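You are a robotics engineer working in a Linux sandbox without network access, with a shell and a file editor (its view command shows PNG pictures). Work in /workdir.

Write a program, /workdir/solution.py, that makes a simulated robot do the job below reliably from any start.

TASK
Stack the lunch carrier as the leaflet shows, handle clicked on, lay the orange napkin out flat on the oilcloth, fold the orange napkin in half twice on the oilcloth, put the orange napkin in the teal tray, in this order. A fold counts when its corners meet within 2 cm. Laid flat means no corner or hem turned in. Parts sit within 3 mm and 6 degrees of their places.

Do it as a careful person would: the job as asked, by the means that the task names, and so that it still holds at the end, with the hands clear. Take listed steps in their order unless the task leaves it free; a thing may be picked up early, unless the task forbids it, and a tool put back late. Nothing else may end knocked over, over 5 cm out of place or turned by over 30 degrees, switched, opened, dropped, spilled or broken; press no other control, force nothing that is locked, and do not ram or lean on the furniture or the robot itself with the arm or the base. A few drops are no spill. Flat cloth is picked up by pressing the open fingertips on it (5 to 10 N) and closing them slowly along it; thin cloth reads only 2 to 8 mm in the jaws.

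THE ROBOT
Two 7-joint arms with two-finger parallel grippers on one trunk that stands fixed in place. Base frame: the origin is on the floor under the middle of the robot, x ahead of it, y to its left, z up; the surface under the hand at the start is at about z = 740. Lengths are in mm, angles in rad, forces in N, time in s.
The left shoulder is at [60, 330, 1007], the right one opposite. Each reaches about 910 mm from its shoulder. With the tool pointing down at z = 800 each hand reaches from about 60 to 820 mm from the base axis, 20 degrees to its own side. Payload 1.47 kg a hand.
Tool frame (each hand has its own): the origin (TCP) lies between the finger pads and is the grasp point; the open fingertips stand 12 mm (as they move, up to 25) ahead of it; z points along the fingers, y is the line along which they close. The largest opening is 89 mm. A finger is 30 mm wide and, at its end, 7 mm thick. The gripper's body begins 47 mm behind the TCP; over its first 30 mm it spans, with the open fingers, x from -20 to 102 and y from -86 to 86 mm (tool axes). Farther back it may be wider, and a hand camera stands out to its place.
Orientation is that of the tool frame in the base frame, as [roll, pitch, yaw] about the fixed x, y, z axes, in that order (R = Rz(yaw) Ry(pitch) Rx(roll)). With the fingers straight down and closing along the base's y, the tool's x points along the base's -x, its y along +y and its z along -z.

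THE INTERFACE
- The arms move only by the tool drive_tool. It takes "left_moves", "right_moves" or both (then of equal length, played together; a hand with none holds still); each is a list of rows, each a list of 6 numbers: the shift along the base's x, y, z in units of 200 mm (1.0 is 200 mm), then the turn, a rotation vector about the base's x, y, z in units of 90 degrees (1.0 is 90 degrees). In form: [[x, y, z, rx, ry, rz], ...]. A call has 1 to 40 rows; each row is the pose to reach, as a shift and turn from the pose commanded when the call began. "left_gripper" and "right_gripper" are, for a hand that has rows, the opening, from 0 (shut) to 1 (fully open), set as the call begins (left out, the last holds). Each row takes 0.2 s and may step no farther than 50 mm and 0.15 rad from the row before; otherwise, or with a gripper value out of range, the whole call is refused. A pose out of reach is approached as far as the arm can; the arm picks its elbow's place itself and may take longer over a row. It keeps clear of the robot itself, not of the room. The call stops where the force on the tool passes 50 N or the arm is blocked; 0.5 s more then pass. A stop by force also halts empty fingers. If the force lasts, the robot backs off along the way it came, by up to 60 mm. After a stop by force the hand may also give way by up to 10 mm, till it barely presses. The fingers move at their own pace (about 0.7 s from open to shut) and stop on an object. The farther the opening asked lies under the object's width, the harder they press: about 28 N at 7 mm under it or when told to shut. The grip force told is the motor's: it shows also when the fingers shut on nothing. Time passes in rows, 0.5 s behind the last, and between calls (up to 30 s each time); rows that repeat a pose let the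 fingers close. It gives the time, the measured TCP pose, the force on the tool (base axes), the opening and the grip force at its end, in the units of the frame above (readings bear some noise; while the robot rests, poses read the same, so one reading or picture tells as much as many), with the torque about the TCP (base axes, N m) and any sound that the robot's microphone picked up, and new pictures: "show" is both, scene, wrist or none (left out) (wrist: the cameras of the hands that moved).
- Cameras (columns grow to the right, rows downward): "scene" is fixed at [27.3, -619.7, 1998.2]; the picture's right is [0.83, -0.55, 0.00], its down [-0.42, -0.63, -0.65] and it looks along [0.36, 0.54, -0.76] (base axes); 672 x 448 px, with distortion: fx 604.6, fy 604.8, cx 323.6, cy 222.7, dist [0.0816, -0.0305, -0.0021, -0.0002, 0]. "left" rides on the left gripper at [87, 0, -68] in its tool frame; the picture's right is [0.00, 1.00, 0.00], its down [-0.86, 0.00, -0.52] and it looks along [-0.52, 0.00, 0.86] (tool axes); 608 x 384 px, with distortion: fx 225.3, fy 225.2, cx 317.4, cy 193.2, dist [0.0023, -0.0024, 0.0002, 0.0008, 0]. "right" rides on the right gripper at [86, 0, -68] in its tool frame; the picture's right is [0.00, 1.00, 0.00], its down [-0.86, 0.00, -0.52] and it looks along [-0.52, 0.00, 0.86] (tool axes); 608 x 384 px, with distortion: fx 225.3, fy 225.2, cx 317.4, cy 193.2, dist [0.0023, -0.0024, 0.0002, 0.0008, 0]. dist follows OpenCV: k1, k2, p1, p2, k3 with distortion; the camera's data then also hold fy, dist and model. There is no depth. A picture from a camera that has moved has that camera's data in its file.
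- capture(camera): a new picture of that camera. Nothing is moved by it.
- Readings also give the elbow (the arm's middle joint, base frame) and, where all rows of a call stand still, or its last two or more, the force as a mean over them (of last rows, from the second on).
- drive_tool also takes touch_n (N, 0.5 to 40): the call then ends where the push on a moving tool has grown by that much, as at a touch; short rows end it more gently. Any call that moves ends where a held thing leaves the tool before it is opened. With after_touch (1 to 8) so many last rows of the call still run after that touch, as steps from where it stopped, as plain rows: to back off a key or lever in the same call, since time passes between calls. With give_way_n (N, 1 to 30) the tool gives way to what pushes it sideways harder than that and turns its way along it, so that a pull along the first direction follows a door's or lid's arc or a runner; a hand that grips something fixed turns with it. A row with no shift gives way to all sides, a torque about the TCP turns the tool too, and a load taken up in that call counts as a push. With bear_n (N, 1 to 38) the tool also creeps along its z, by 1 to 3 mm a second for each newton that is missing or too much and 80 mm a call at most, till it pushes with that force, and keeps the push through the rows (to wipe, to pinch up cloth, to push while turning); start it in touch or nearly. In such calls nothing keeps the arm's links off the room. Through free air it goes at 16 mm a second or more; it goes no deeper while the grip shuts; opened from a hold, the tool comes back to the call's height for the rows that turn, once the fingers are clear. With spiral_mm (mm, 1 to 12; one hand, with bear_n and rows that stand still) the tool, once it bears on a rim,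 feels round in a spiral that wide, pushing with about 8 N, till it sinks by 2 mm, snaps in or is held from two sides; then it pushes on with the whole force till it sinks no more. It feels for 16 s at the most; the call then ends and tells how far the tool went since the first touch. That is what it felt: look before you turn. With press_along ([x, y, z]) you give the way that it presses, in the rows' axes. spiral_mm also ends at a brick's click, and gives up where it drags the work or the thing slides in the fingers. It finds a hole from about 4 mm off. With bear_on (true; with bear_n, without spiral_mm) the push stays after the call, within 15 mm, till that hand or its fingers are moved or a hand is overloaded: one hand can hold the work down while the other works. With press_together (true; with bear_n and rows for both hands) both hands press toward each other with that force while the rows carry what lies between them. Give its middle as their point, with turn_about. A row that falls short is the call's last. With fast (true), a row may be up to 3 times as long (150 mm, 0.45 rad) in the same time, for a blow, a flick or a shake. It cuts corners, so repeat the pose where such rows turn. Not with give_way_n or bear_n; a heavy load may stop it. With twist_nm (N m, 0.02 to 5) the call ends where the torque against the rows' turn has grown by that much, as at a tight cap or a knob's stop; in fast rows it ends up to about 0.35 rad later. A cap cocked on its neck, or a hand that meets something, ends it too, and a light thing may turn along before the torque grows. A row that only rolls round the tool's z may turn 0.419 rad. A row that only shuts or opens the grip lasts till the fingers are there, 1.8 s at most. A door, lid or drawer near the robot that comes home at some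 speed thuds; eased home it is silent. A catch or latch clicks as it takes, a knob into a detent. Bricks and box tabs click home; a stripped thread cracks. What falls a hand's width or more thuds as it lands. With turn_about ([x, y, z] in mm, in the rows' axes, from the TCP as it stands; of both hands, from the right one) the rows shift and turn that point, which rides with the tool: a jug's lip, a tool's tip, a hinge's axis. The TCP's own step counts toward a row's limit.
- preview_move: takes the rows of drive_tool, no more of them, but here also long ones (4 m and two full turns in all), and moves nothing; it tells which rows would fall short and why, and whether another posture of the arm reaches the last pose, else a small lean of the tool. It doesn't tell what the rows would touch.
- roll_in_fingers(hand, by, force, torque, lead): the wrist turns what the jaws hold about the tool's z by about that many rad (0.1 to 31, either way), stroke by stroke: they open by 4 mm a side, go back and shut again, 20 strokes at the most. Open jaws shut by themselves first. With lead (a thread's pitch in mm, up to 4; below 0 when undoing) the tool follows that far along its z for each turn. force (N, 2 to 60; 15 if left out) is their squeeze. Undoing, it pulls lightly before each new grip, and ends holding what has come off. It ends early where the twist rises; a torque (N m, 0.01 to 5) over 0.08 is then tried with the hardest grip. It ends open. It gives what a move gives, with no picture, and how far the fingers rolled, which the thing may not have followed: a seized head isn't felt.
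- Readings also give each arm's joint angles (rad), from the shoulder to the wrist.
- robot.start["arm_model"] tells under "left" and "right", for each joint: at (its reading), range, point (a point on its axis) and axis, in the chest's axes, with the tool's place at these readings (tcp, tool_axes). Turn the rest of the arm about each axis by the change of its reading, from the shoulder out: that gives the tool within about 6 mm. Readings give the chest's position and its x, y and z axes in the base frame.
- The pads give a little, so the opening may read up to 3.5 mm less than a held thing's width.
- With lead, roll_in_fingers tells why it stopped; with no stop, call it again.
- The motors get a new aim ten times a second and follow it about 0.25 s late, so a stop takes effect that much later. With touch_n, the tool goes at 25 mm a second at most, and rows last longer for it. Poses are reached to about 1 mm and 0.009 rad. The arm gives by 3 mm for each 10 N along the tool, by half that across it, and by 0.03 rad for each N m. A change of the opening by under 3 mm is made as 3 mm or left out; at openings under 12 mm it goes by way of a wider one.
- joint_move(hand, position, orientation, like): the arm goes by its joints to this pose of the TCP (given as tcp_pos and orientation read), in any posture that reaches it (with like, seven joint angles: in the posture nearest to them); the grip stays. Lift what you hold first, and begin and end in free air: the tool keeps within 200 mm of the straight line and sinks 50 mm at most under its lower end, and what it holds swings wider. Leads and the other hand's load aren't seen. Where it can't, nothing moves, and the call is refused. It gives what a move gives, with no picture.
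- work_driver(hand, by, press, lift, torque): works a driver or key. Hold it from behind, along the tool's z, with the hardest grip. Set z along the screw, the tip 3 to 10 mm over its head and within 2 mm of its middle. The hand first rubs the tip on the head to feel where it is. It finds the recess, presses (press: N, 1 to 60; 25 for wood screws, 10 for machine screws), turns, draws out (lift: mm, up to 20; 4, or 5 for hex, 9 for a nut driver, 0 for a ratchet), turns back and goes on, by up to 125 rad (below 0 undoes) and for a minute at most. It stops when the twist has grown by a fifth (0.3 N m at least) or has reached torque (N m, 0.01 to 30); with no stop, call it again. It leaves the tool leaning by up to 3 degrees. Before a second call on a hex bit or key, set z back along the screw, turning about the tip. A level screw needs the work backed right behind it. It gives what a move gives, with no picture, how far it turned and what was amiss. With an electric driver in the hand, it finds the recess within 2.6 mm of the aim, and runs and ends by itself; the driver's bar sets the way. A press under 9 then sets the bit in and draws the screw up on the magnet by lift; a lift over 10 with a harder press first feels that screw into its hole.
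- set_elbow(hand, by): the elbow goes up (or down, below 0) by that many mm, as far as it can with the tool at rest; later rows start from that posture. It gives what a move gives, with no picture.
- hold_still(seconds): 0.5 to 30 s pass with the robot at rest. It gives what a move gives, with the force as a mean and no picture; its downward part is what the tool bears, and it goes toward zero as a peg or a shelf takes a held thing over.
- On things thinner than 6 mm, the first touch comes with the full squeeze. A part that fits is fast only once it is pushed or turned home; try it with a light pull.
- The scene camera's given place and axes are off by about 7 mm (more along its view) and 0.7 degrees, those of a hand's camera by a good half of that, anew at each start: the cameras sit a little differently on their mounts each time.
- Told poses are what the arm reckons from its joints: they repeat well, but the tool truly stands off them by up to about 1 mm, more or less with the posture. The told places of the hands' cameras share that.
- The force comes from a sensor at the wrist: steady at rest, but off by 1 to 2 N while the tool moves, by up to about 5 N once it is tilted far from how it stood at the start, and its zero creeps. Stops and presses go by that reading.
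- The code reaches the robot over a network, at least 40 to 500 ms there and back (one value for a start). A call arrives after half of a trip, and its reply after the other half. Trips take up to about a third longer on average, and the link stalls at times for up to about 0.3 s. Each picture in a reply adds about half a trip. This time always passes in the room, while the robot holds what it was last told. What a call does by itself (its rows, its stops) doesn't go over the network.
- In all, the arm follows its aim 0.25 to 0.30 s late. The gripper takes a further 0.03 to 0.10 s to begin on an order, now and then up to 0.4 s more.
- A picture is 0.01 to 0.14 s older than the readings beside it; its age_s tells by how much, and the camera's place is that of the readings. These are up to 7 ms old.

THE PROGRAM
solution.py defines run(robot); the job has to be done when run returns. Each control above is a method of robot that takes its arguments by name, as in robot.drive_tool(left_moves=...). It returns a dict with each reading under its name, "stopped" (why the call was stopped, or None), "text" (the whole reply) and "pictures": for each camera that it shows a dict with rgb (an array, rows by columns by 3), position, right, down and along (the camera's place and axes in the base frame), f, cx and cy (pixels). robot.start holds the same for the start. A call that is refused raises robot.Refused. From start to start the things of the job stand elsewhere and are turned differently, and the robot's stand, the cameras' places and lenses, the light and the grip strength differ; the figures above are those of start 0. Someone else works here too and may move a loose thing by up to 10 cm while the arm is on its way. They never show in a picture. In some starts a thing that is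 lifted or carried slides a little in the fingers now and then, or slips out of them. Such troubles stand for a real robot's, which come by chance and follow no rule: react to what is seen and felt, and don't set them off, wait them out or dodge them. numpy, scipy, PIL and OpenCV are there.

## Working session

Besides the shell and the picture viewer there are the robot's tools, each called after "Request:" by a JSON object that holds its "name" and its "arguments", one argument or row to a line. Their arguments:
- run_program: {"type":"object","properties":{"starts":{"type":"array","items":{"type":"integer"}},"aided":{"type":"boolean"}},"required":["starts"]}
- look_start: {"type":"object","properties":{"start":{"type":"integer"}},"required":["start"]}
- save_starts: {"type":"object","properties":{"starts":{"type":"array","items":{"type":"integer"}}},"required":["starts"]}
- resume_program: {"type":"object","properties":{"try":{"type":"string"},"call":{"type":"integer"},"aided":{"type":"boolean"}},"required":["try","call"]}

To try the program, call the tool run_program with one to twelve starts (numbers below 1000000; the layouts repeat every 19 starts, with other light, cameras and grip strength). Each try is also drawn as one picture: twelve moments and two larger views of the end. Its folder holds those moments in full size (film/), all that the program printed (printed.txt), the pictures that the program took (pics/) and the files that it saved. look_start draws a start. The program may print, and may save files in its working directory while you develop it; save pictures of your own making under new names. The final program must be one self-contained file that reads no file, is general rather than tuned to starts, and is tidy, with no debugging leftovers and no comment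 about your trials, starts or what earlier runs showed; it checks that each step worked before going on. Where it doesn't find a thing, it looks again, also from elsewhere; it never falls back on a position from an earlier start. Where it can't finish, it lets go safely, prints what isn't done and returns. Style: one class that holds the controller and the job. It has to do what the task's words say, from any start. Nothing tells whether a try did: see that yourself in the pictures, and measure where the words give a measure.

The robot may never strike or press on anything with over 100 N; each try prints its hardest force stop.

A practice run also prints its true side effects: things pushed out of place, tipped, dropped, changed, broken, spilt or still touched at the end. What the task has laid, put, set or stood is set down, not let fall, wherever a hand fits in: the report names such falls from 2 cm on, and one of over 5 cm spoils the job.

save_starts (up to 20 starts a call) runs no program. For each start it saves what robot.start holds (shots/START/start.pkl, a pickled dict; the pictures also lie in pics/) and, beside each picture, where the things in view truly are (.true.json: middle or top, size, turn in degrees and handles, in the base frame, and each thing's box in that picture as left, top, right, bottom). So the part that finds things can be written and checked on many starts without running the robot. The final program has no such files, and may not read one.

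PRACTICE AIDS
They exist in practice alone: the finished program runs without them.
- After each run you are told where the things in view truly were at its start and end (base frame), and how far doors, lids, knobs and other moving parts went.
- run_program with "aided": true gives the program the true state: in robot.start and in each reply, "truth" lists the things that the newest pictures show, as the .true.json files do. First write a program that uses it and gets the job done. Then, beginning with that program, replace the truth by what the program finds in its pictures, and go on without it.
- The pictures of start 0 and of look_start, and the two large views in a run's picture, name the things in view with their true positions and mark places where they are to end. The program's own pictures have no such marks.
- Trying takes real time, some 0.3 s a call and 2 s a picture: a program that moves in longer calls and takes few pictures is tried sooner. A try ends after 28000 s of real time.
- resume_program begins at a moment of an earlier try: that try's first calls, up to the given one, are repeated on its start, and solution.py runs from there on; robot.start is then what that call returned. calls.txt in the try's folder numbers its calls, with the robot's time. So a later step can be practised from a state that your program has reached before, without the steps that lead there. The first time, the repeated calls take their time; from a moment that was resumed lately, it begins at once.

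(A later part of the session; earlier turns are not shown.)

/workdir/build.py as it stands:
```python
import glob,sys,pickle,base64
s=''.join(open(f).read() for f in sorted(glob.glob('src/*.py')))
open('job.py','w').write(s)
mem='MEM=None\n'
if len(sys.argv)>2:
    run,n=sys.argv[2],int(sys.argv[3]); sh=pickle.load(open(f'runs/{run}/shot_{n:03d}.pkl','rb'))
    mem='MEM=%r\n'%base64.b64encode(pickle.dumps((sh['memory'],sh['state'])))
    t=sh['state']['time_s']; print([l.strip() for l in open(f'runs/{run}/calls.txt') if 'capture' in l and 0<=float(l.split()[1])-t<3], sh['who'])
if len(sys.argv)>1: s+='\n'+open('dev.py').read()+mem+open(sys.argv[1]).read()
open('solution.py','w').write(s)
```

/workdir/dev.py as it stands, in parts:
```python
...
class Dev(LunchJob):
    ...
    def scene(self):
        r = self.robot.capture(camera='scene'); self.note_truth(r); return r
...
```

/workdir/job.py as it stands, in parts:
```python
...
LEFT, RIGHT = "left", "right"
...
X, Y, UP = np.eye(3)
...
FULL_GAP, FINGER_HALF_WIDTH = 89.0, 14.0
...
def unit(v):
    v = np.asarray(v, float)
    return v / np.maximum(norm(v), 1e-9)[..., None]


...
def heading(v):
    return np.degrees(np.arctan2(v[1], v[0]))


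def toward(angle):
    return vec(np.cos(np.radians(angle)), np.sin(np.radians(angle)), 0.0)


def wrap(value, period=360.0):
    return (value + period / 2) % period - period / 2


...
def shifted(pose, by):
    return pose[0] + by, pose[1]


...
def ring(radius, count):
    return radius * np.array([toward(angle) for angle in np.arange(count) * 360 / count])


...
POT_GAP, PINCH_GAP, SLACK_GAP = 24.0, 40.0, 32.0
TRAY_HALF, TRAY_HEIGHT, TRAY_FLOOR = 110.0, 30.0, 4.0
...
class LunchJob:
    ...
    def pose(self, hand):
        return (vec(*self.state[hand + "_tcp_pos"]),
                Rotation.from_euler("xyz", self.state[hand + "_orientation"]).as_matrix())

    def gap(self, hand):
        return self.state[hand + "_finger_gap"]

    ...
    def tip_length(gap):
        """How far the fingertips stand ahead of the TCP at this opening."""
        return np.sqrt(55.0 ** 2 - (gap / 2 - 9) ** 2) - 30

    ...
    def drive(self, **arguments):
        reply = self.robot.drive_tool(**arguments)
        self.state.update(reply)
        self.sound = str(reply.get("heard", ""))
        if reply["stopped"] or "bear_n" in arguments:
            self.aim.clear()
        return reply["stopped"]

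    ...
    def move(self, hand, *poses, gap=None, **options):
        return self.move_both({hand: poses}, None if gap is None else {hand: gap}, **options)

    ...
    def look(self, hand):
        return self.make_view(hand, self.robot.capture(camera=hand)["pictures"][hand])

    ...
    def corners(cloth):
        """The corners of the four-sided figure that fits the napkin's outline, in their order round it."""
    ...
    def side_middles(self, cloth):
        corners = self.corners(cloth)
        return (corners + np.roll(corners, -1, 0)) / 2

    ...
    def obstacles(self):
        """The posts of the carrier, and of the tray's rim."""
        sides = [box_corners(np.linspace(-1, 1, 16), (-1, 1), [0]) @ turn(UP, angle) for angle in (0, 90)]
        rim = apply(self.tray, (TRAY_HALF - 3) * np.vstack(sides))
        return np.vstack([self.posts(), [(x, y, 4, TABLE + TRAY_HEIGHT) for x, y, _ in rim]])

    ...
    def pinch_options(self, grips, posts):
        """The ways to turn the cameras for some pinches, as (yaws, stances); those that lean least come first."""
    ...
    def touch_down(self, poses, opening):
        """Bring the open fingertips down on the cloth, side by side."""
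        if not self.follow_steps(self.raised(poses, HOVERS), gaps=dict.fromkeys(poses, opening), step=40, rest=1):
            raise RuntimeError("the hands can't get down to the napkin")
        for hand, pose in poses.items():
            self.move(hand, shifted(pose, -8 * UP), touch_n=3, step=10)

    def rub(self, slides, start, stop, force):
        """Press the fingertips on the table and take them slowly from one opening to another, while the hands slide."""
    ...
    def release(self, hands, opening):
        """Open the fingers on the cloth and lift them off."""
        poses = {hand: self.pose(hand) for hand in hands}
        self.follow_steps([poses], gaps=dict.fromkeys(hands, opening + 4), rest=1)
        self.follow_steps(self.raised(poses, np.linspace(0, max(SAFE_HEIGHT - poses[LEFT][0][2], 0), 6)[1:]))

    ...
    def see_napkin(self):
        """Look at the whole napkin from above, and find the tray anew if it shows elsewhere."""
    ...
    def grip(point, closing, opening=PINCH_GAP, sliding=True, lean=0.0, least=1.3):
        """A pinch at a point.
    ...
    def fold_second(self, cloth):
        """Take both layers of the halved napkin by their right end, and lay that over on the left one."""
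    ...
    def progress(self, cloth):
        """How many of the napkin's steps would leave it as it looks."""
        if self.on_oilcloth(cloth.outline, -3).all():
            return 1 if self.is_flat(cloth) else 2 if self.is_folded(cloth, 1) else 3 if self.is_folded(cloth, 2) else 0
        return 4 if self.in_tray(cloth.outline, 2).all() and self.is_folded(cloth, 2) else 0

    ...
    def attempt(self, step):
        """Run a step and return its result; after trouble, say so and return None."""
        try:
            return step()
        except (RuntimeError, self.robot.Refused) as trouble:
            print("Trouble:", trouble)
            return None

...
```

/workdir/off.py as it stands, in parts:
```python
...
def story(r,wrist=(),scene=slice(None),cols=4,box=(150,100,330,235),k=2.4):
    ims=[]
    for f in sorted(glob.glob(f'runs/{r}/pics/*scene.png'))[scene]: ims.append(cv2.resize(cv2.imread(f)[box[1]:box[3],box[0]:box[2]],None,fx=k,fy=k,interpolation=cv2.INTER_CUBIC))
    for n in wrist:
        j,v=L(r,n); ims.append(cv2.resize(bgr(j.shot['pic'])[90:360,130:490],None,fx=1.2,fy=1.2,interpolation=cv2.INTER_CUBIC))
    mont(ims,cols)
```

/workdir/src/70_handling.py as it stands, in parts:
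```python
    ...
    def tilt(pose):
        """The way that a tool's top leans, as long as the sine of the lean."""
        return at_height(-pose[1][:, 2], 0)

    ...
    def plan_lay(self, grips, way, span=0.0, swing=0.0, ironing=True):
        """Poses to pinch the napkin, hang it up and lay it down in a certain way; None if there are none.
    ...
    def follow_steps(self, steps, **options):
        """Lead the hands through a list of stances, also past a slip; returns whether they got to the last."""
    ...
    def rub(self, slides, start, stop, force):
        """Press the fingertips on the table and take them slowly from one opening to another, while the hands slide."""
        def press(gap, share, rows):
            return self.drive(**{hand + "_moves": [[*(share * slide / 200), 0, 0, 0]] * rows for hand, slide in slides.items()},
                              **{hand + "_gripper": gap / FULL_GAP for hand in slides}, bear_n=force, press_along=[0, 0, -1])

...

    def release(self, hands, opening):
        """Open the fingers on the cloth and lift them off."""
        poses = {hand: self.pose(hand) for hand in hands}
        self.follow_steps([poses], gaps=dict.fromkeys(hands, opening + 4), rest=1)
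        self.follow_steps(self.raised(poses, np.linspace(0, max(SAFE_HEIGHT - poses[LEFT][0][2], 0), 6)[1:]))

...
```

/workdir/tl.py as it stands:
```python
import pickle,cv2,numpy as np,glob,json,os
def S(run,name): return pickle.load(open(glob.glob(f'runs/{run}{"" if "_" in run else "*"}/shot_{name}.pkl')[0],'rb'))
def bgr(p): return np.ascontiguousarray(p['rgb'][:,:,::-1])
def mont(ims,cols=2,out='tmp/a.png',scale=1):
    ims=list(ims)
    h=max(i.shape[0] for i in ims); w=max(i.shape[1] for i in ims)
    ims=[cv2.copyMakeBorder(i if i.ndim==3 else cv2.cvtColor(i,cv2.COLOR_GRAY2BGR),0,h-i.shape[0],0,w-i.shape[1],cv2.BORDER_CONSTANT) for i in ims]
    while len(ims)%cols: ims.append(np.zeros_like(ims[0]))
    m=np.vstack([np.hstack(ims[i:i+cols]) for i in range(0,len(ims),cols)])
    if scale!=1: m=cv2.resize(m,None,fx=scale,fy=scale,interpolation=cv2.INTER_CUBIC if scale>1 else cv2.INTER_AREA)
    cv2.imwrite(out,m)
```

```bash
cd /workdir; cat off.py lg; ls runs | tail -20; ls runs/059_start41 runs/059_start41/pics | head -60; cat runs/059_start41/printed.txt | cut -c1-400 | tail -40
```

```text
from tl import *
import subprocess,types,glob as G
open('job.py','w').write(''.join(open(f).read() for f in sorted(G.glob('src/*.py'))))
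from job import *
np.set_printoptions(precision=2,suppress=True,linewidth=170)
def J(): return LunchJob(types.SimpleNamespace(start={}))
def VW(j,s,h):
    j.state.update(s['state']); return j.make_view(h,s['pic'])
def img(v): return np.ascontiguousarray(v.image[:,:,::-1]).clip(0,255).astype(np.uint8)
def calib(run):
    j=J(); si=[]
    for n in 'calL0 calL1 calL2 calR0 calR1 calR2 survey car red yel'.split():
        v=VW(j,S(run,n),LEFT if 'L' in n else RIGHT); r=j.camera_from_dots(v)
        if r: si.append((v,*r))
    j.solve_mounts(si); j.si=si; return j
import os
def cal(run):
    f=f'tmp/cal_{run}.pkl'
    if not os.path.exists(f):
        j=calib(run); pickle.dump((j.mount,j.oilcloth),open(f,'wb'))
    j=J(); j.mount,j.oilcloth=pickle.load(open(f,'rb')); return j
def over(j,v,pose,sh,half=90,k=3,centre=None,span=1.5):
    _,px,n,seen=j.trace(v,pose,sh); h=j.edge_hits(v,pose,sh,span)
    u=j.project(v,apply(pose,sh.edges[:,:3].mean(0)) if centre is None else centre); u=np.clip(u,0,[608,384]); x0,y0=int(u[0])-half,int(u[1])-half
    im=cv2.copyMakeBorder(img(v),300,300,300,300,0)[y0+300:y0+300+2*half,x0+300:x0+300+2*half]
    im=cv2.resize(im,None,fx=k,fy=k,interpolation=cv2.INTER_CUBIC)
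    for p,s,w in zip((px-[x0,y0]+.5)*k-.5,seen,h.weight):
        if s: cv2.circle(im,(int(round(p[0])),int(round(p[1]))),1,(0,255,0) if w>.5 else (255,0,255),-1)
    return im
RUNS=[f'007_start{k}' for k in (4,8,12,13,15,16,25,28)]
def TR(run): return pickle.load(open(f'runs/{run}/truth.pkl','rb'))
def L(run,n):
    s=pickle.load(open(glob.glob(f'runs/{run}{"" if "_" in run else "*"}/shot_{n:03d}.pkl')[0],'rb')); j=J(); vars(j).update(s['memory']); j.state.update(s['state']); j.shot=s
    return j,j.make_view(s['hand'],s['pic'])
def film(run,ns,cols=3,scale=1,**k):
    ims=[]
    for n in ns:
        j,v=L(run,n); im=bgr(j.shot['pic']); cv2.putText(im,f"{n} {v.hand[0]} {j.shot['who'][-40:]}",(5,378),0,0.5,(0,0,255),1); ims.append(im)
    mont(ims,cols,scale=scale,**k)
def top(j,v,x=(280,800),y=(-60,660),outline=True,truth=True,z=TABLE+2):
    spots,col,seen=j.top_view(v,z)
    a=np.ascontiguousarray(col[...,::-1].clip(0,255).astype(np.uint8))
    c=j.cloth_in(v) if outline else None
    if c:
        for p in c.outline[::2]: a[int((p[0]-280)/2),int((p[1]+460)/2)]=(255,0,0)
    a=np.ascontiguousarray(a[(x[0]-280)//2:(x[1]-280)//2,(y[0]+460)//2:(y[1]+460)//2][::-1,::-1])
    t={t['name']:t for t in j.shot.get('truth') or []}.get('orange napkin')
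    if truth and t:
        for k,p in enumerate(t['own_corners']):
            u=(int((y[1]-p[1])/2),int((x[1]-p[0])/2)); cv2.circle(a,u,3,(0,255,0),1); cv2.putText(a,str(k),(u[0]+3,u[1]-3),0,0.4,(0,80,0),1)
    return a
def shots(run,key=''):
    out=[]
    for f in sorted(glob.glob(f'runs/{run}/shot_*.pkl')):
        if key in pickle.load(open(f,'rb'))['who']: out.append(int(f[-7:-4]))
    return out
def tops(runs,key,cols=None,scale=1,skip=0,**k):
    rows=[[top(*L(r,n),**k) for n in shots(r,key)[skip:]] for r in runs]
    w=cols or max(map(len,rows)); ims=[]
    for row in rows: ims+=row+[np.zeros((1,1,3),np.uint8)]*(-len(row)%w)
    mont(ims,w,scale=scale)
def crops(run,ns,cols=4,box=(170,130,440,330),scale=1.6):
    ims=[]
    for n in ns:
        j,v=L(run,n); im=np.ascontiguousarray(bgr(j.shot['pic'])[box[1]:box[3],box[0]:box[2]]); cv2.putText(im,f"{n}{v.hand[0]}",(3,12),0,0.4,(255,0,0),1); ims.append(im)
    mont(ims,cols,scale=scale)
def scenes(run,ns=None,cols=3,box=(130,60,400,330),scale=2):
    fs=sorted(glob.glob(f'runs/{run}/pics/*scene.png')); fs=fs if ns is None else [fs[n] for n in ns]
    mont([cv2.imread(f)[box[1]:box[3],box[0]:box[2]] for f in fs],cols,scale=scale)
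def parse(j,v,x=(280,780),y=(20,560),k=1.5,z=TABLE+2,label=''):
    sp=grid(np.arange(x[1],x[0],-2/k),np.arange(y[1],y[0],-2/k),z); col,_=j.colours(v,sp); a=np.ascontiguousarray(col[...,::-1].clip(0,255).astype(np.uint8))
    P=lambda p:(int(round((y[1]-p[1])*k/2)),int(round((x[1]-p[0])*k/2)))
    c=j.cloth_in(v,z)
    if c:
        for p in c.outline[::2]: cv2.circle(a,P(p),0,(255,0,0))
        for n,f in enumerate(j.facets(c)):
            for (i,m),s in f.items():
                cv2.circle(a,P(s[0]),2,(0,0,0),-1)
                for key in ((i+1,m),(i,m+1)):
                    if key in f: cv2.line(a,P(s[0]),P(f[key][0]),[(0,0,0),(160,0,0),(0,120,0),(160,0,160)][n%4])
        for h in j.hems(c):
            cv2.polylines(a,[np.array([P(p) for p in h.points])],False,(255,0,255) if h.true>0.7 else (0,0,255),2 if h.true>0.4 else 1)
            for e,ok in zip((0,-1),h.corners):
                if ok: cv2.circle(a,P(h.points[e]),5,(255,0,255),1)
    t={t['name']:t for t in j.shot.get('truth') or []}.get('orange napkin')
    for n,p in enumerate(t['own_corners'] if t else []): cv2.circle(a,P(p),2,(0,255,0) if p[2]<743 else (255,255,0),-1)
    cv2.putText(a,label+('' if c and c.whole else ' cut'),(3,12),0,0.45,(255,255,255),1)
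    return a
def seq(runs,key='see_napkin',cols=9,k=0.8,skip=0,upto=99,x=(280,760),y=(-210,330)):
    ims=[]
    for r in runs:
        ns=shots(r,key); ns=[n for n in ns if n+1 not in ns or L(r,n+1)[0].state['time_s']-L(r,n)[0].state['time_s']>15][skip:upto]; row=[]
        for n in ns:
            j,v=L(r,n); oy=j.oilcloth[0][1]; ox=j.oilcloth[0][0]-540; a=parse(j,v,x=(x[0]+ox,x[1]+ox),y=(oy+y[0],oy+y[1]),k=k,label=f'{r[9:]}:{n} {getattr(j,"kind","")[:5]}'); row.append(a)
        ims+=row+[np.zeros((1,1,3),np.uint8)]*(-len(row)%cols)
    mont(ims,cols)
def zoom(items,cols=4,k=2.6,x=(-215,185),y=(-160,220),over=False):
    ims=[]
    for r,n in items:
        j,v=L(r,n); O=j.oilcloth[0]; xx=(O[0]+x[0],O[0]+x[1]); yy=(O[1]+y[0],O[1]+y[1])
        if over: ims.append(parse(j,v,x=xx,y=yy,k=k,label=f'{r}:{n}')); continue
        v.image=j.shot['pic']['rgb'].astype(np.float32)
        sp=grid(np.arange(xx[1],xx[0],-2/k),np.arange(yy[1],yy[0],-2/k),TABLE+2); col,_=j.colours(v,sp); a=np.ascontiguousarray((1.25*col[...,::-1]).clip(0,255).astype(np.uint8))
        t={t['name']:t for t in j.shot.get('truth') or []}.get('orange napkin')
        for p in t['own_corners'] if t else []: cv2.circle(a,(int((yy[1]-p[1])*k/2),int((xx[1]-p[0])*k/2)),2,(0,255,0) if p[2]<742 else (255,255,0),-1)
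        cv2.putText(a,f'{r}:{n} {getattr(j,"kind","")} {getattr(j,"note","")}',(3,12),0,0.45,(255,255,255),1); ims.append(a)
    mont(ims,cols)
def recs(run):
    out=[]
    for l in open(f'runs/{run}/log.txt'):
        if ' REC ' in l:
            p=[x.strip() for x in l.split(' REC ')[1].split('|')]; out.append(dict(run=run,tag=p[0],kind=p[1],note=p[2],open=float(p[3].split()[1]),shot=int(p[4].split()[1])))
    return out
def after(r):
    """the last picture of the look that follows a record"""
    n=r['shot']; t=L(r['run'],n)[0].state['time_s']
    while os.path.exists(f"runs/{r['run']}/shot_{n+1:03d}.pkl") and L(r['run'],n+1)[0].state['time_s']-t<9: n+=1
    return n
def tiles(rs,cols=6,k=1.6,x=(-235,175),y=(-165,225),name='tmp/a.png'):
    ims=[]
    for r in rs:
        if r is None: ims.append(np.zeros((1,1,3),np.uint8)); continue
        j,v=L(r['run'],after(r)); O=j.oilcloth[0]; xx=(O[0]+x[0],O[0]+x[1]); yy=(O[1]+y[0],O[1]+y[1])
        v.image=j.shot['pic']['rgb'].astype(np.float32)
        sp=grid(np.arange(xx[1],xx[0],-2/k),np.arange(yy[1],yy[0],-2/k),TABLE+2); col,_=j.colours(v,sp); col*=150/np.percentile(col[...,0],80); a=np.ascontiguousarray((1.15*col[...,::-1]).clip(0,255).astype(np.uint8))
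        t={t['name']:t for t in j.shot.get('truth') or []}.get('orange napkin')
        for p in t['own_corners'] if t else []: cv2.circle(a,(int((yy[1]-p[1])*k/2),int((xx[1]-p[0])*k/2)),2,(0,255,0) if p[2]<742 else (255,255,0),-1)
        cv2.putText(a,f"{r['run'][9:]}:{r['tag']} {r['open']} {r['kind'][-12:]} {r['note'][:18]}",(2,11),0,0.38,(255,255,255),1); ims.append(a)
    mont(ims,cols)
def allrecs(n): return [r for d in sorted(glob.glob(f'runs/{n}_*')) for r in recs(d[5:])]
def close(items,k=2.6,half=150,cols=6):
    ims=[]
    for r,n in items:
        j,v=L(r,n); t={t['name']:t for t in j.shot.get('truth') or []}.get('orange napkin'); m=np.array(t['centre']) if t else j.napkin
        v.image=j.shot['pic']['rgb'].astype(np.float32); xx=(m[0]-half,m[0]+half); yy=(m[1]-half,m[1]+half)
        sp=grid(np.arange(xx[1],xx[0],-2/k),np.arange(yy[1],yy[0],-2/k),TABLE+5); col,_=j.colours(v,sp); a=np.ascontiguousarray((1.2*col[...,::-1]).clip(0,255).astype(np.uint8))
        for p in t['own_corners'] if t else []: cv2.circle(a,(int((yy[1]-p[1])*k/2),int((xx[1]-p[0])*k/2)),2,(0,255,0) if p[2]<743 else (255,255,0),-1)
        cv2.putText(a,f'{r}:{n}',(3,12),0,0.45,(255,255,255),1); ims.append(a)
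    mont(ims,min(cols,len(ims)))
def story(r,wrist=(),scene=slice(None),cols=4,box=(150,100,330,235),k=2.4):
    ims=[]
    for f in sorted(glob.glob(f'runs/{r}/pics/*scene.png'))[scene]: ims.append(cv2.resize(cv2.imread(f)[box[1]:box[3],box[0]:box[2]],None,fx=k,fy=k,interpolation=cv2.INTER_CUBIC))
    for n in wrist:
        j,v=L(r,n); ims.append(cv2.resize(bgr(j.shot['pic'])[90:360,130:490],None,fx=1.2,fy=1.2,interpolation=cv2.INTER_CUBIC))
    mont(ims,cols)
#!/bin/bash
# lg run from to
grep -v "text: \(left\|right\) joints allow a turn about the tool's z of: \[[-0-9., ]*\]\( | right joints.*\]\)\?$" runs/$1/log.txt | awk -v a=${2:-0} -v b=${3:-99999} '{t=substr($1,2)+0} t>=a&&t<=b' | sed -e 's/  */ /g' -e 's/\[ /[/g' $( [ -z "$J" ] && echo '-e s/.j.\[[^]]*\]$//' ) | cut -c1-${W:-200}
048_start41
048_start42
048_start43
048_start44
048_start45
048_start46
048_start47
048_start48
048_start49
049_start41
050_start41
051_start41
052_start41
053_start41
054_start41
055_start41
056_start41
057_start41
058_start41
059_start41
runs/059_start41:
calls.txt
film
film.png
log.txt
pics
printed.txt
shot_000.pkl
shot_001.pkl
shot_002.pkl
shot_003.pkl
solution.py

runs/059_start41/pics:
333_left.json
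333_left.png
335_left.json
335_left.png
351_scene.json
351_scene.png
372_left.json
372_left.png
383_scene.json
383_scene.png
385_left.json
385_left.png
395_scene.json
395_scene.png
397_left.json
397_left.png
[[-76, 160, 9], [-76, 165, 2], [-78, 164, 2], [-75, 162, 1]]
300 [(20, 90, False), (20, 270, False), (30, 90, False), (30, 270, False), (45, 90, False), (45, 270, False)]
400 [(20, 90, False), (20, 270, False), (30, 90, False), (30, 270, False), (45, 90, False), (45, 270, False)]
480 [(20, 90, True), (20, 270, True), (30, 90, False), (30, 270, True), (45, 90, False), (45, 270, False)]
2 [[-126, 160, 9], [-125, 165, 2], [-127, 164, 2], [-124, 163, 1]]
4 [[-174, 160, 9], [-173, 166, 2], [-175, 164, 2], [-172, 163, 1]]
```

View /workdir/runs/059_start41/film.png

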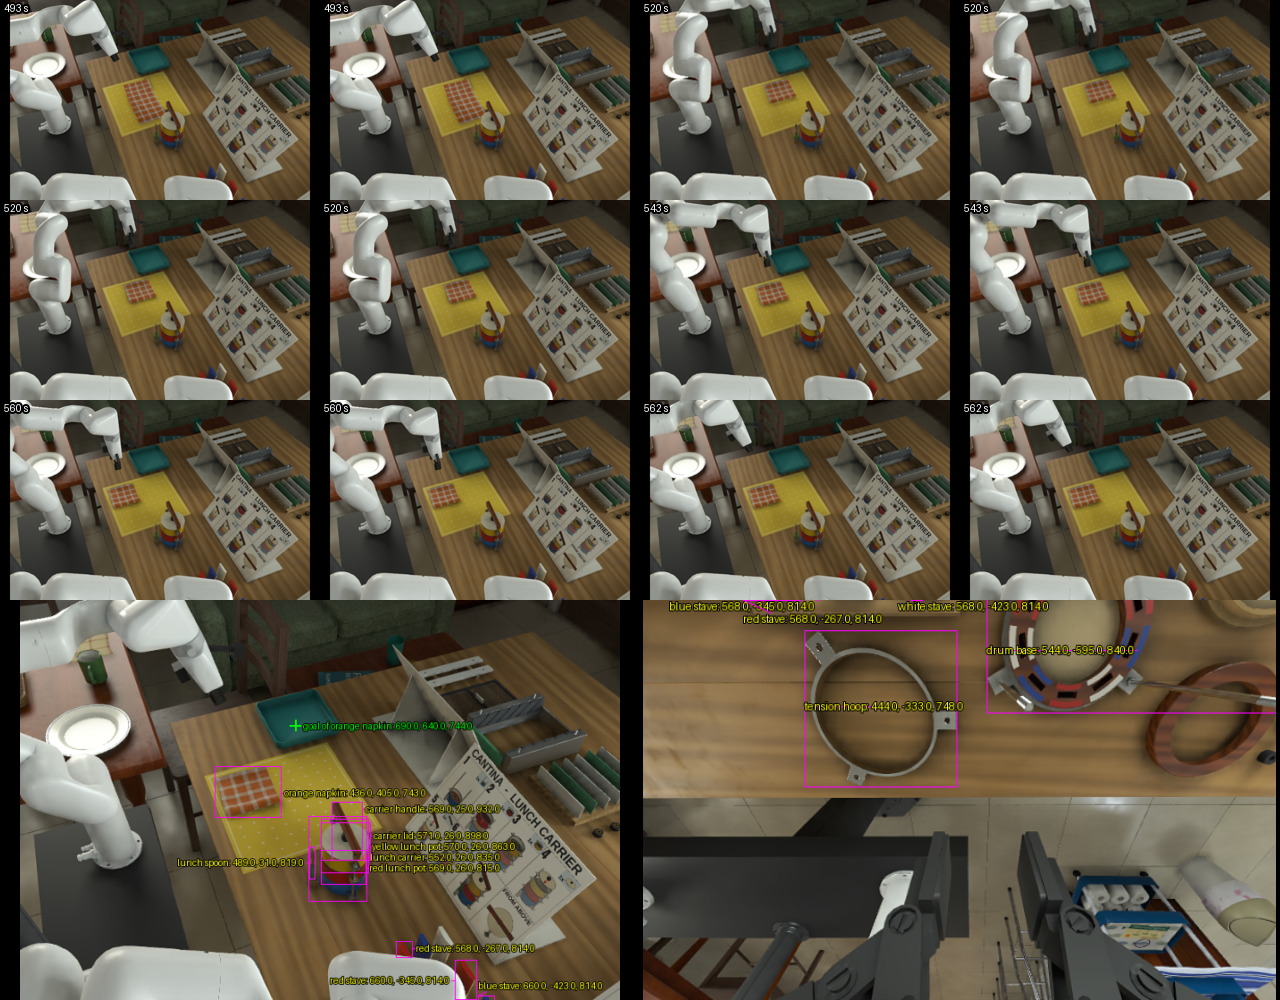

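```bash
cd /workdir; for r in 054 055 056 057 058; do echo == $r; sed -n '/^def run(robot):$/,$p' runs/${r}_start41/solution.py | tail -n +3 | sed -n '/^def run(robot):$/,$p' | grep -n "grip(\|for " | cut -c1-220; tail -n 4 runs/${r}_start41/printed.txt | cut -c1-200; done; cat x_c4.py; cat fk.py; python - <<E
import pickle
s=pickle.load(open('runs/059_start41/shot_000.pkl','rb'))
for t in s['truth']:
    if t['name'] in('orange napkin','lunch tray','oilcloth'): print(t)
E
```

```text
== 054
5:        for part in ([[s] for s in steps] if j.watch and o.get('step')==25 else [steps]):
[[74, 263, 9], [44, 280, 5], [44, 273, 7], [69, 268, 6]] tip [206. 321.  16.] 44.0 [690.0, 640.0, 744.0]
[[74, 263, 9], [44, 280, 5], [44, 273, 7], [69, 268, 6]] tip [180. 311. 243.] 44.0 [690.0, 640.0, 744.0]
tray  l5.9/14 d [7,7,25,27,31,34] top 761 open 0.28 [[74,263,9],[44,280,5],[44,273,7],[69,268,6]]
0
== 055
5:        for part in ([[s] for s in steps] if j.watch and o.get('step')==25 else [steps]):
[[147, 217, 5], [81, 269, 5], [5, 281, 1], [-2, 385, 44]] tip [221. 320.  14.] 39.5 [690.0, 640.0, 744.0]
[[147, 218, 5], [81, 269, 5], [6, 282, 1], [-2, 385, 44]] tip [196. 308. 241.] 39.5 [690.0, 640.0, 744.0]
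tray  l3.9/1 d [76,83,111,147,154,227] top 801 open 0.29 [[147,218,5],[81,269,5],[6,282,1],[-1,385,44]]
0
== 056
5:        for part in ([[s] for s in steps] if j.watch and o.get('step')==25 else [steps]):
[[71, 388, 8], [115, 217, 23], [76, 396, 5], [74, 395, 5]] tip [150. 364.  10.] 53.5 [690.0, 640.0, 744.0]
[[71, 388, 8], [115, 217, 23], [76, 396, 5], [74, 395, 5]] tip [121. 348. 240.] 53.5 [690.0, 640.0, 744.0]
tray  l3.1/5 d [2,8,9,177,183,184] top 786 open 0.28 [[71,388,8],[115,217,23],[76,396,5],[74,395,5]]
0
== 057
5:        for part in ([[s] for s in steps] if j.watch and o.get('step')==25 else [steps]):
[[65, 253, 6], [44, 273, 11], [44, 288, 27], [44, 308, 25]] tip [202. 322.  14.] 47.6 [690.0, 640.0, 744.0]
[[68, 252, 6], [44, 273, 11], [44, 288, 27], [44, 308, 24]] tip [173. 308. 243.] 47.6 [690.0, 640.0, 744.0]
tray  l4.8/0 d [20,21,32,37,48,63] top 769 open 0.28 [[68,252,6],[44,273,11],[44,288,27],[44,308,24]]
0
== 058
6:    for lean,force,d,opening in VAR:
8:        g=j.grip(a+60*unit(b-a)+(d-opening/2)*u,u,opening,lean=lean)
9:        yaws,pinch=[o for o in j.pinch_options({LEFT:g},j.obstacles()) if abs(wrap(o[0][LEFT]-180))<90][0]
(3.5, 14, 35, 46) lever [7, -5, 0, 4, 6] gap 3.1 [[-62, 95, 75], [-46, 105, 78], [-41, 108, 70], [-52, 183, 1]]
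   after [[-49, 196, 21], [-37, 204, 14], [-29, 208, 18], [-56, 211, 1]]
(2, 10, 50, 62) lever [17, -21, -8, -5, 10, 10] gap 3.6 [[-73, 111, 87], [-66, 124, 93], [-59, 135, 67], [-54, 154, 58]]
   after [[-48, 192, 24], [-41, 201, 17], [-33, 201, 6], [-50, 204, 1]]
def run(robot):
    j=Dev(robot)
    def cs():
        j.scene(); return (np.array(j.T['orange napkin']['own_corners'])-j.oilcloth[0])[[0,3,2,1]].round().astype(int).tolist()
    j.attempt(lambda:j.fold_second(j.see_napkin())); print(cs())
    for lean,force,d,opening in VAR:
        c=j.see_napkin(); q=sorted(j.corners(c),key=lambda p:p[1]); a,b=sorted(q[2:],key=lambda p:p[0]); u=np.cross(unit(b-a),UP)
        g=j.grip(a+60*unit(b-a)+(d-opening/2)*u,u,opening,lean=lean)
        yaws,pinch=[o for o in j.pinch_options({LEFT:g},j.obstacles()) if abs(wrap(o[0][LEFT]-180))<90][0]
        j.touch_down(pinch,opening); sl=g.held-g.point-opening/2*np.sin(np.radians(lean))*UP
        tq=[]; dr=j.drive
        def drive(**a):
            s=dr(**a); tq.append(round(-1000*(vec(*j.state['left_wrist_torque'])@np.cross(UP,u))/max(j.force(LEFT)[2],1))); return s
        j.drive=drive; j.rub({LEFT:sl},opening,0,force); j.drive=dr
        p=j.pose(LEFT); j.move(LEFT,shifted(p,8*u+25*UP),shifted(p,40*u+55*UP),step=12,rest=3)
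        print((lean,force,d,opening),'lever',tq,'gap',j.gap(LEFT),cs()); j.look(LEFT)
        j.move(LEFT,shifted(p,8*u+25*UP),shifted(p,3*UP),step=12,rest=1); j.rub({LEFT:-sl},0,opening+2,3); j.release([LEFT],opening); print('   after',cs())
VAR=[(2.5,10,35,46),(0,10,35,46),(3.5,14,35,46),(2,10,50,62)]
from off import *
import re
st=pickle.load(open('shots/0/start.pkl','rb')); M=st['arm_model']
def fk(h,a):
    js=[dict(point=p,axis=a,at=t) for p,a,t in zip(M[h]['point'],M[h]['axis'],M[h]['at'])]; T=(np.zeros(3),np.eye(3)); pts=[]; ax=[]
    for q,x in zip(js,a):
        p=vec(*q['point']); pts.append(apply(T,p)); ax.append(T[1]@vec(*q['axis'])); R=turn(vec(*q['axis']),np.degrees(x-q['at'])); T=chain(T,(p-R@p,R))
    return np.array(pts+[apply(T,vec(*M[h]['tcp']))])+(0,0,1007), np.array(ax)
def joints(run):
    cur={}
    for l in open(f'runs/{run}/log.txt'):
        m=re.match(r'\[(\d+)\] (\S+) ([lr]) .* j \[(.*)\]',l)
        if m:
            cur[LEFT if m[3]=='l' else RIGHT]=[float(x) for x in m[4].split()]
            yield int(m[1]),m[2],m[3],dict(cur),l
{'name': 'orange napkin', 'centre': [531.0, 324.0, 742.0], 'corners': [[463.0, 485.0, 742.0], [457.0, 166.0, 741.0], [612.0, 169.0, 745.0], [618.0, 475.0, 750.0]], 'top_z': 753.0, 'own_corners': [[457.0, 166.0, 741.0], [466.0, 483.0, 741.0], [463.0, 485.0, 742.0], [453.0, 170.0, 743.0]], 'lies_open': 0.5}
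{'name': 'oilcloth', 'top': [540.0, 320.0, 740.0], 'size': [380.0, 400.0], 'yaw': -90.0}
{'name': 'lunch tray', 'top': [690.0, 640.0, 744.0], 'size': [212.0, 212.0], 'yaw': -90.0}
```

```bash
cd /workdir; for r in 053 054 055 056 057; do echo == $r; sed -n '/def put_in_tray/,/def progress/p' runs/${r}_start41/solution.py | grep "grip = \|grip=" | cut -c1-220; grep -m1 "^tray" runs/${r}_start41/printed.txt | cut -c1-200; done; cat runs/058_start41/printed.txt | cut -c1-200
```

```text
== 053
        grip = self.grip(fold + 8 * inward, inward, lean=15)
tray  l5.9/15 d [11,11,18,20,31,38] top 791 open 0.24 [[74,288,12],[53,308,1],[42,306,2],[59,300,6]]
== 054
        grip = self.grip(fold + 8 * inward, inward, lean=15)
tray  l5.9/14 d [7,7,25,27,31,34] top 761 open 0.28 [[74,263,9],[44,280,5],[44,273,7],[69,268,6]]
== 055
        grip = self.grip(fold + 14 * inward, np.cross(UP, inward), 36, sliding=False)
tray  l3.9/1 d [76,83,111,147,154,227] top 801 open 0.29 [[147,218,5],[81,269,5],[6,282,1],[-1,385,44]]
== 056
        grip = self.grip(fold + 17 * inward, inward, 50, lean=5)
tray  l3.1/5 d [2,8,9,177,183,184] top 786 open 0.28 [[71,388,8],[115,217,23],[76,396,5],[74,395,5]]
== 057
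        grip = self.grip(fold + 11 * inward, inward, 44)
tray  l4.8/0 d [20,21,32,37,48,63] top 769 open 0.28 [[68,252,6],[44,273,11],[44,288,27],[44,308,24]]
[[-76, 159, 10], [-77, 165, 2], [-78, 163, 2], [-75, 162, 1]]
(2.5, 10, 35, 46) lever [5, 6, 10, 5, 7] gap 3.1 [[-75, 88, 85], [-59, 112, 53], [-58, 103, 51], [-68, 146, 11]]
   after [[-70, 177, 19], [-61, 188, 10], [-56, 182, 10], [-70, 186, 1]]
(0, 10, 35, 46) lever [32, 15, 9, 1, 6] gap 2.0 [[-75, 119, 68], [-57, 138, 67], [-49, 160, 49], [-64, 178, 1]]
   after [[-63, 180, 6], [-54, 186, 2], [-50, 190, 2], [-65, 184, 1]]
(3.5, 14, 35, 46) lever [7, -5, 0, 4, 6] gap 3.1 [[-62, 95, 75], [-46, 105, 78], [-41, 108, 70], [-52, 183, 1]]
   after [[-49, 196, 21], [-37, 204, 14], [-29, 208, 18], [-56, 211, 1]]
(2, 10, 50, 62) lever [17, -21, -8, -5, 10, 10] gap 3.6 [[-73, 111, 87], [-66, 124, 93], [-59, 135, 67], [-54, 154, 58]]
   after [[-48, 192, 24], [-41, 201, 17], [-33, 201, 6], [-50, 204, 1]]
```

```bash
cd /workdir; cat > x_c6.py <<'E'
def run(robot):
    j=Dev(robot)
    def cs():
        j.scene(); t=j.T['orange napkin']; return (np.array(t['own_corners'])-j.oilcloth[0])[[0,3,2,1]].round().astype(int).tolist(),t['top_z'],t['lies_open']
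    j.attempt(lambda:j.fold_second(j.see_napkin())); print(cs())
    for angle,opening,force,off in VAR:
        c=j.see_napkin(); q=j.corners(c); u=max([unit(q[k]-q[k-1]) for k in range(4)],key=lambda u:u@toward(angle))
        g=j.grip(q.mean(0)+off*u,u,opening,sliding=False)
        yaws,pinch=j.pinch_options({LEFT:g},j.obstacles())[0]
        j.touch_down(pinch,opening); j.rub({LEFT:0*X},opening,0,force); print((angle,opening,force,off),'shut',j.gap(LEFT),cs())
        p=j.pose(LEFT); j.move(LEFT,shifted(p,90*UP),step=15,rest=6)
        print('   up',j.gap(LEFT),cs()); j.look(LEFT)
        j.move(LEFT,shifted(p,4*UP),step=12,rest=1); print('   down',cs()); j.rub({LEFT:0*X},0,opening+2,3); j.release([LEFT],opening); print('   after',cs())
    j.see_napkin()
VAR=[(90,84,6,0),(0,84,6,0)]
E
python build.py x_c6.py 048_start41 45
```

```text
['289 493.3 s capture'] see_napkin/look_down/look_at
```

Request:
{"name": "resume_program", "arguments": {
  "try": "048_start41",
  "call": 289,
  "aided": true
}}

```text
start 41: the program ran to its end; ended at 616 s after 79 calls; force stops 0; side effects: none; picture: runs/060_start41/film.png
truly, at the start (base frame, mm): lunch carrier middle [553.0, 26.0, 835.0], turned -94.0 degrees; red lunch pot middle [391.0, 54.0, 767.0], turned -91.0 degrees; yellow lunch pot middle [702.0, 20.0, 767.0], turned -90.0 degrees; carrier lid middle [470.0, -132.0, 754.0], turned -90.0 degrees; lunch spoon middle [637.0, -163.0, 746.0], turned 90.0 degrees; carrier handle middle [678.0, -116.0, 755.0], turned 4.0 degrees; orange napkin middle [420.0, 675.0, 764.0], its own corners [[457.0, 668.0, 740.0], [424.0, 562.0, 741.0], [458.0, 679.0, 787.0], [386.0, 810.0, 743.0]], 20% lying open; oilcloth top [540.0, 320.0, 740.0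], turned -90.0 degrees; lunch tray top [690.0, 640.0, 744.0], turned -90.0 degrees; red stave middle [568.0, -267.0, 814.0], turned -90.0 degrees; blue stave middle [614.0, -267.0, 814.0], turned -90.0 degrees; teal tray middle [690.0, 640.0, 755.0], turned -90.0 degrees; white stave middle [660.0, -267.0, 814.0], turned -90.0 degrees; blue stave middle [568.0, -345.0, 814.0], turned -90.0 degrees
truly, at the end (base frame, mm): lunch carrier middle [552.0, 26.0, 835.0], turned -95.0 degrees; red lunch pot middle [569.0, 26.0, 815.0], turned -95.0 degrees; yellow lunch pot middle [570.0, 26.0, 863.0], turned -95.0 degrees; carrier lid middle [571.0, 26.0, 898.0], turned 15.0 degrees; lunch spoon middle [489.0, 31.0, 819.0], turned -95.0 degrees; carrier handle middle [569.0, 25.0, 932.0], turned 85.0 degrees; orange napkin middle [533.0, 397.0, 748.0], its own corners [[461.0, 458.0, 741.0], [459.0, 422.0, 741.0], [456.0, 437.0, 744.0], [496.0, 453.0, 741.0]], 21% lying open; oilcloth top [540.0, 320.0, 740.0], turned -90.0 degrees; lunch tray top [690.0, 640.0, 744.0], turned -90.0 degrees; white stave middle [568.0, -423.0, 814.0], turned -90.0 degrees; blue stave middle [568.0, -345.0, 814.0], turned -90.0 degrees; tension hoop middle [444.0, -333.0, 748.0], turned -60.0 degrees; drum base middle [544.0, -595.0, 840.0], turned -90.0 degrees; blue stave middle [660.0, -423.0, 814.0], turned -90.0 degrees; red stave middle [568.0, -267.0, 814.0], turned -90.0 degrees; red stave middle [660.0, -345.0, 814.0], turned -90.0 degrees
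([[-74, 160, 9], [-75, 166, 2], [-78, 165, 2], [-75, 163, 1]], 757.0, 0.26)
(90, 84, 6, 0) shut 6.7 ([[-61, 133, 5], [-70, 138, 2], [-74, 136, 2], [-71, 135, 1]], 779.0, 0.16)
   up 5.9 ([[-71, 105, 54], [-76, 104, 42], [-78, 96, 39], [-70, 92, 33]], 862.0, 0.08)
   down ([[-78, 103, 3], [-80, 108, 1], [-78, 103, 1], [-73, 90, 1]], 782.0, 0.14)
   after ([[-81, 106, 2], [-80, 110, 1], [-79, 105, 1], [-75, 91, 0]], 776.0, 0.18)
(0, 84, 6, 0) shut 4.5 ([[-52, 109, 14], [-74, 125, 1], [-79, 119, 1], [-77, 103, 1]], 788.0, 0.17)
   up 2.8 ([[-5, 124, 63], [7, 127, 15], [-81, 118, 3], [-79, 103, 1]], 876.0, 0.14)
   down ([[-43, 121, 8], [-22, 129, 1], [-82, 118, 3], [-79, 103, 1]], 792.0, 0.17)
   after ([[-79, 138, 1], [-44, 133, 1], [-84, 117, 4], [-81, 102, 1]], 768.0, 0.21)
```

```bash
cd /workdir; python - <<E
from off import *
story('060_start41',wrist=(1,2),scene=slice(0,6),cols=4,box=(170,110,300,210),k=3.2)
E
./lg 060_start41 520 570 | cut -c1-130
```

```text
[520] release/follow_steps l 5 [552.6 519.1 1004.5] F [0. 0.2 0.1] gap 48.4
[523] look_at/travel l 10 [454.9 398.4 1099.4] F [0.1 -0.1 0.2] gap 0.0
[523] LOOK 001 left see_napkin/look_down/look_at
[525] rearrange left [-1. -0.6 0.6 2.2 0.5 1.2 -0.6] [-0. -0.5 -0.1 2.2 -0. 1.1 -0.1]
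[528] touch_down/follow_steps l 13 [538.2 402.8 785.2] F [0. 0.4 0. ] gap 84.0
[530] run/touch_down l 3 [538. 402.8 756.8] F [-0.1 0.2 2.5] gap 84.0 {'touch_n': 3}
[532] rub/press l 2 [538.2 402.9 756.3] F [-1.3 0.1 5.7] gap 84.8 {'bear_n': 6, 'press_along': [0, 0, -1]}
[533] rub/press l 2 [540.8 403. 761. ] F [0.6 0.8 6.7] gap 70.8 {'bear_n': 6, 'press_along': [0, 0, -1]}
[534] rub/press l 2 [541.3 404.2 764.8] F [1.5 1. 7.2] gap 53.5 {'bear_n': 6, 'press_along': [0, 0, -1]}
[536] rub/press l 2 [540.6 403.7 766.4] F [1.5 1.1 6. ] gap 41.7 {'bear_n': 6, 'press_along': [0, 0, -1]}
[538] rub/press l 2 [540.3 403.5 767.6] F [1.4 1. 6.6] gap 26.9 {'bear_n': 6, 'press_along': [0, 0, -1]}
[539] rub/press l 2 [539.4 404.4 767.9] F [1.2 1.8 5.1] gap 13.2 {'bear_n': 6, 'press_along': [0, 0, -1]}
[545] rub/press l 2 [539. 403.2 767.7] F [0.5 0.8 5.4] gap 6.7 {'bear_n': 6, 'press_along': [0, 0, -1]}
[548] <module>/run l 13 [538.4 403. 854.5] F [0.5 0.3 -0.4] gap 5.9
[548] LOOK 002 left _run_code/<module>/run
[551] <module>/run l 8 [539. 403.1 772.7] F [0.8 -0.2 2.7] gap 5.9
[552] rub/press l 2 [539. 403.1 772.7] F [0.8 -0.1 2.6] gap 5.9 {'bear_n': 3, 'press_along': [0, 0, -1]}
[554] rub/press l 2 [538.7 403.2 770.9] F [0.4 0.1 1.3] gap 12.0 {'bear_n': 3, 'press_along': [0, 0, -1]}
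[555] rub/press l 2 [538.3 403.6 769.4] F [0.7 0.4 2.3] gap 24.1 {'bear_n': 3, 'press_along': [0, 0, -1]}
[556] rub/press l 2 [538.7 403. 768. ] F [-0.4 0.5 1.7] gap 37.2 {'bear_n': 3, 'press_along': [0, 0, -1]}
[558] rub/press l 2 [538.5 403.2 766. ] F [0.2 0.5 1.2] gap 49.3 {'bear_n': 3, 'press_along': [0, 0, -1]}
[559] rub/press l 2 [538.5 402.9 763.8] F [0.4 0.5 0.9] gap 61.3 {'bear_n': 3, 'press_along': [0, 0, -1]}
[560] rub/press l 2 [538.1 402.8 761.4] F [0.3 0.4 -0.1] gap 73.1 {'bear_n': 3, 'press_along': [0, 0, -1]}
[562] rub/press l 2 [538.2 402.8 756.8] F [0.1 0.3 0.2] gap 86.5 {'bear_n': 3, 'press_along': [0, 0, -1]}
[563] release/follow_steps l 2 [538.2 402.8 757. ] F [0.1 0.5 0.1] gap 86.5
[565] release/follow_steps l 10 [537.9 402.8 1005.2] F [0.3 0. -0.5] gap 86.5
[567] look_at/travel l 5 [447.1 403. 1100.6] F [0.1 0.1 0.2] gap 0.0
[567] LOOK 003 left see_napkin/look_down/look_at
```

View /workdir/tmp/a.png

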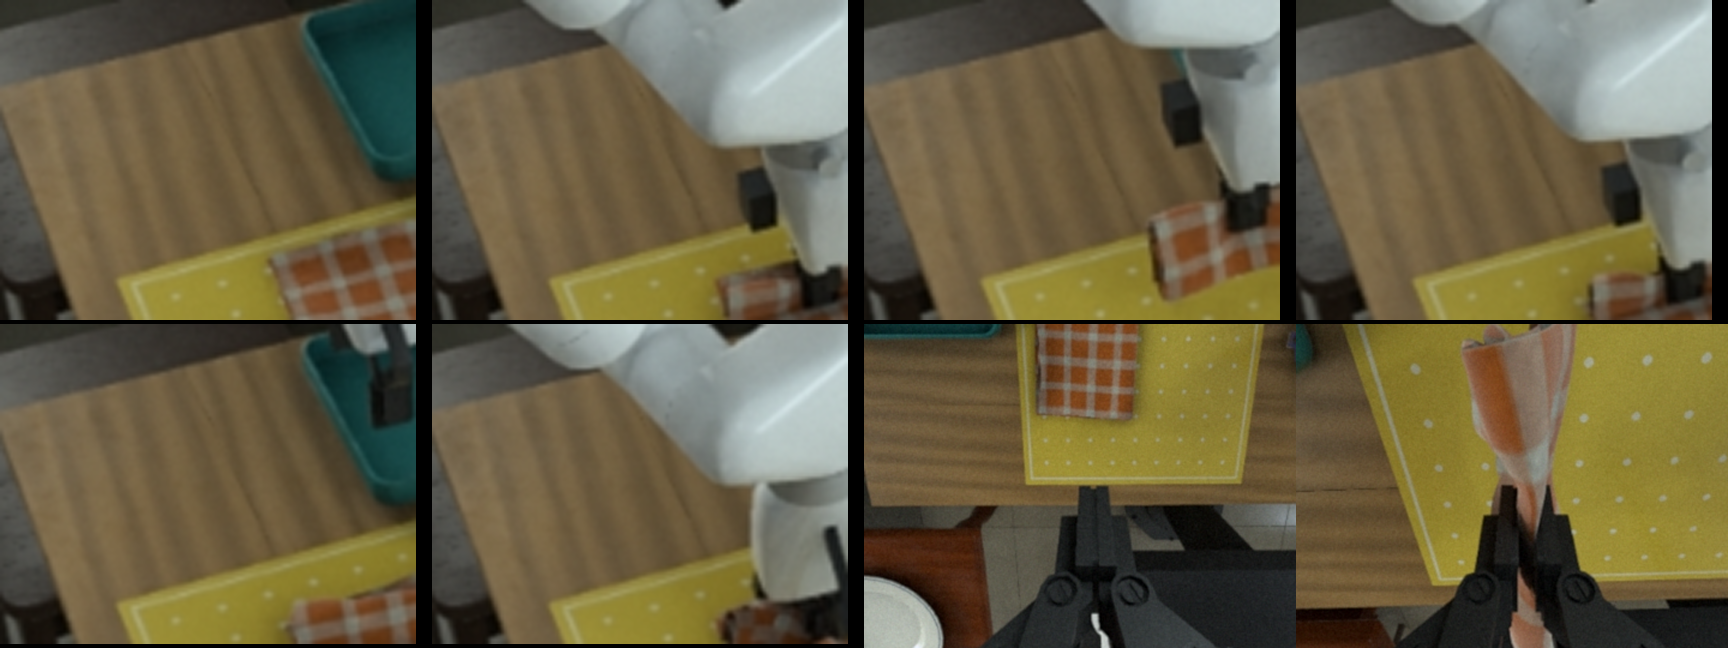

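```bash
cd /workdir; python - <<'E'
import re
p='src/70_handling.py'; s=open(p).read()
old=s[s.index("        def press(gap, share, rows):"):s.index("    def release(")]
new='''        def press(gap, share=0.0, rise=0.0, rows=2):
            moves = {hand + "_moves": [[*((share * slide + rise * UP) / 200), 0, 0, 0]] * rows for hand, slide in slides.items()}
            return self.drive(**moves, **{hand + "_gripper": gap / FULL_GAP for hand in slides},
                              bear_n=force, press_along=[0, 0, -1])

        for rows in (2, 5, 5, 5):
            if press(start, rows=rows):
                raise RuntimeError("the fingertips can't press on the napkin")
            if min(self.force(hand)[2] for hand in slides) > 0.6 * force:
                break
        steps = max(round(max(abs(stop - start), *map(norm, slides.values())) / 13), 1)
        gaps = np.linspace(start, stop, steps + 1)
        for gap, rise in zip(gaps[1:], np.diff(self.tip_length(np.maximum(gaps, PINCH_GAP)))):
            press(gap, 1 / steps, rise)

'''
s=s.replace(old,new); open(p,'w').write(s)
E
cat > x_c7.py <<'E'
def run(robot):
    j=Dev(robot)
    def cs():
        j.scene(); t=j.T['orange napkin']; return (np.array(t['own_corners'])-j.tray[0])[[0,3,2,1]].round().astype(int).tolist(),t['top_z'],t['lies_open'],j.gap(LEFT)
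    j.attempt(lambda:j.fold_second(j.see_napkin())); print(cs())
    m=j.side_middles(j.see_napkin()); fold=min(m,key=lambda p:p[1]); inward=unit(m.mean(0)-fold)
    g=j.grip(fold+(LIP+OPEN/2)*inward,inward,OPEN); side=max(ring(1,4)@j.tray[1].T,key=lambda s:s@X)
    drop=155-LIP-OPEN; end=j.tray[0]+(drop-77)*side+TRAY_FLOOR*UP
    path=[end-b*side+r*UP for b,r in ((drop+5,drop+70),(drop+5,drop+5),(drop*.65,drop*.7),(10,34),(-16,28))]
    way=SimpleNamespace(paths=[path],end=end,brush=-8*side,middle=j.tray[0],pace=dict(step=20))
    plan=j.plan_lay({LEFT:g},way,swing=wrap(heading(side)-heading(-inward)))
    print('tilts',j.tilt(plan.pinch[LEFT]),j.tilt(plan.landing[-1][LEFT]),heading(plan.landing[-1][LEFT][1][:,0]))
    j.touch_down(plan.pinch,OPEN); j.rub({LEFT:g.held-g.point},OPEN,0,6); print('shut',cs())
    j.follow_steps(plan.lift,step=30,rest=4); print('hung',cs()); j.look(LEFT)
    j.follow_steps(plan.lay,step=20,rest=1); print('laid',cs()); j.look(LEFT)
    j.follow_steps(plan.landing,step=12,rest=1); print('landed',cs()); j.look(LEFT)
    j.rub(plan.back,0,OPEN+8,6); print('ironed',cs()); j.look(LEFT); j.release([LEFT],OPEN+8); print('after',cs(),j.T['lunch tray']['top'])
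    j.napkin=j.tray[0]; print(j.progress(j.see_napkin()))
LIP,OPEN=16,64
E
python build.py x_c7.py 048_start41 45
```

```text
['289 493.3 s capture'] see_napkin/look_down/look_at
```

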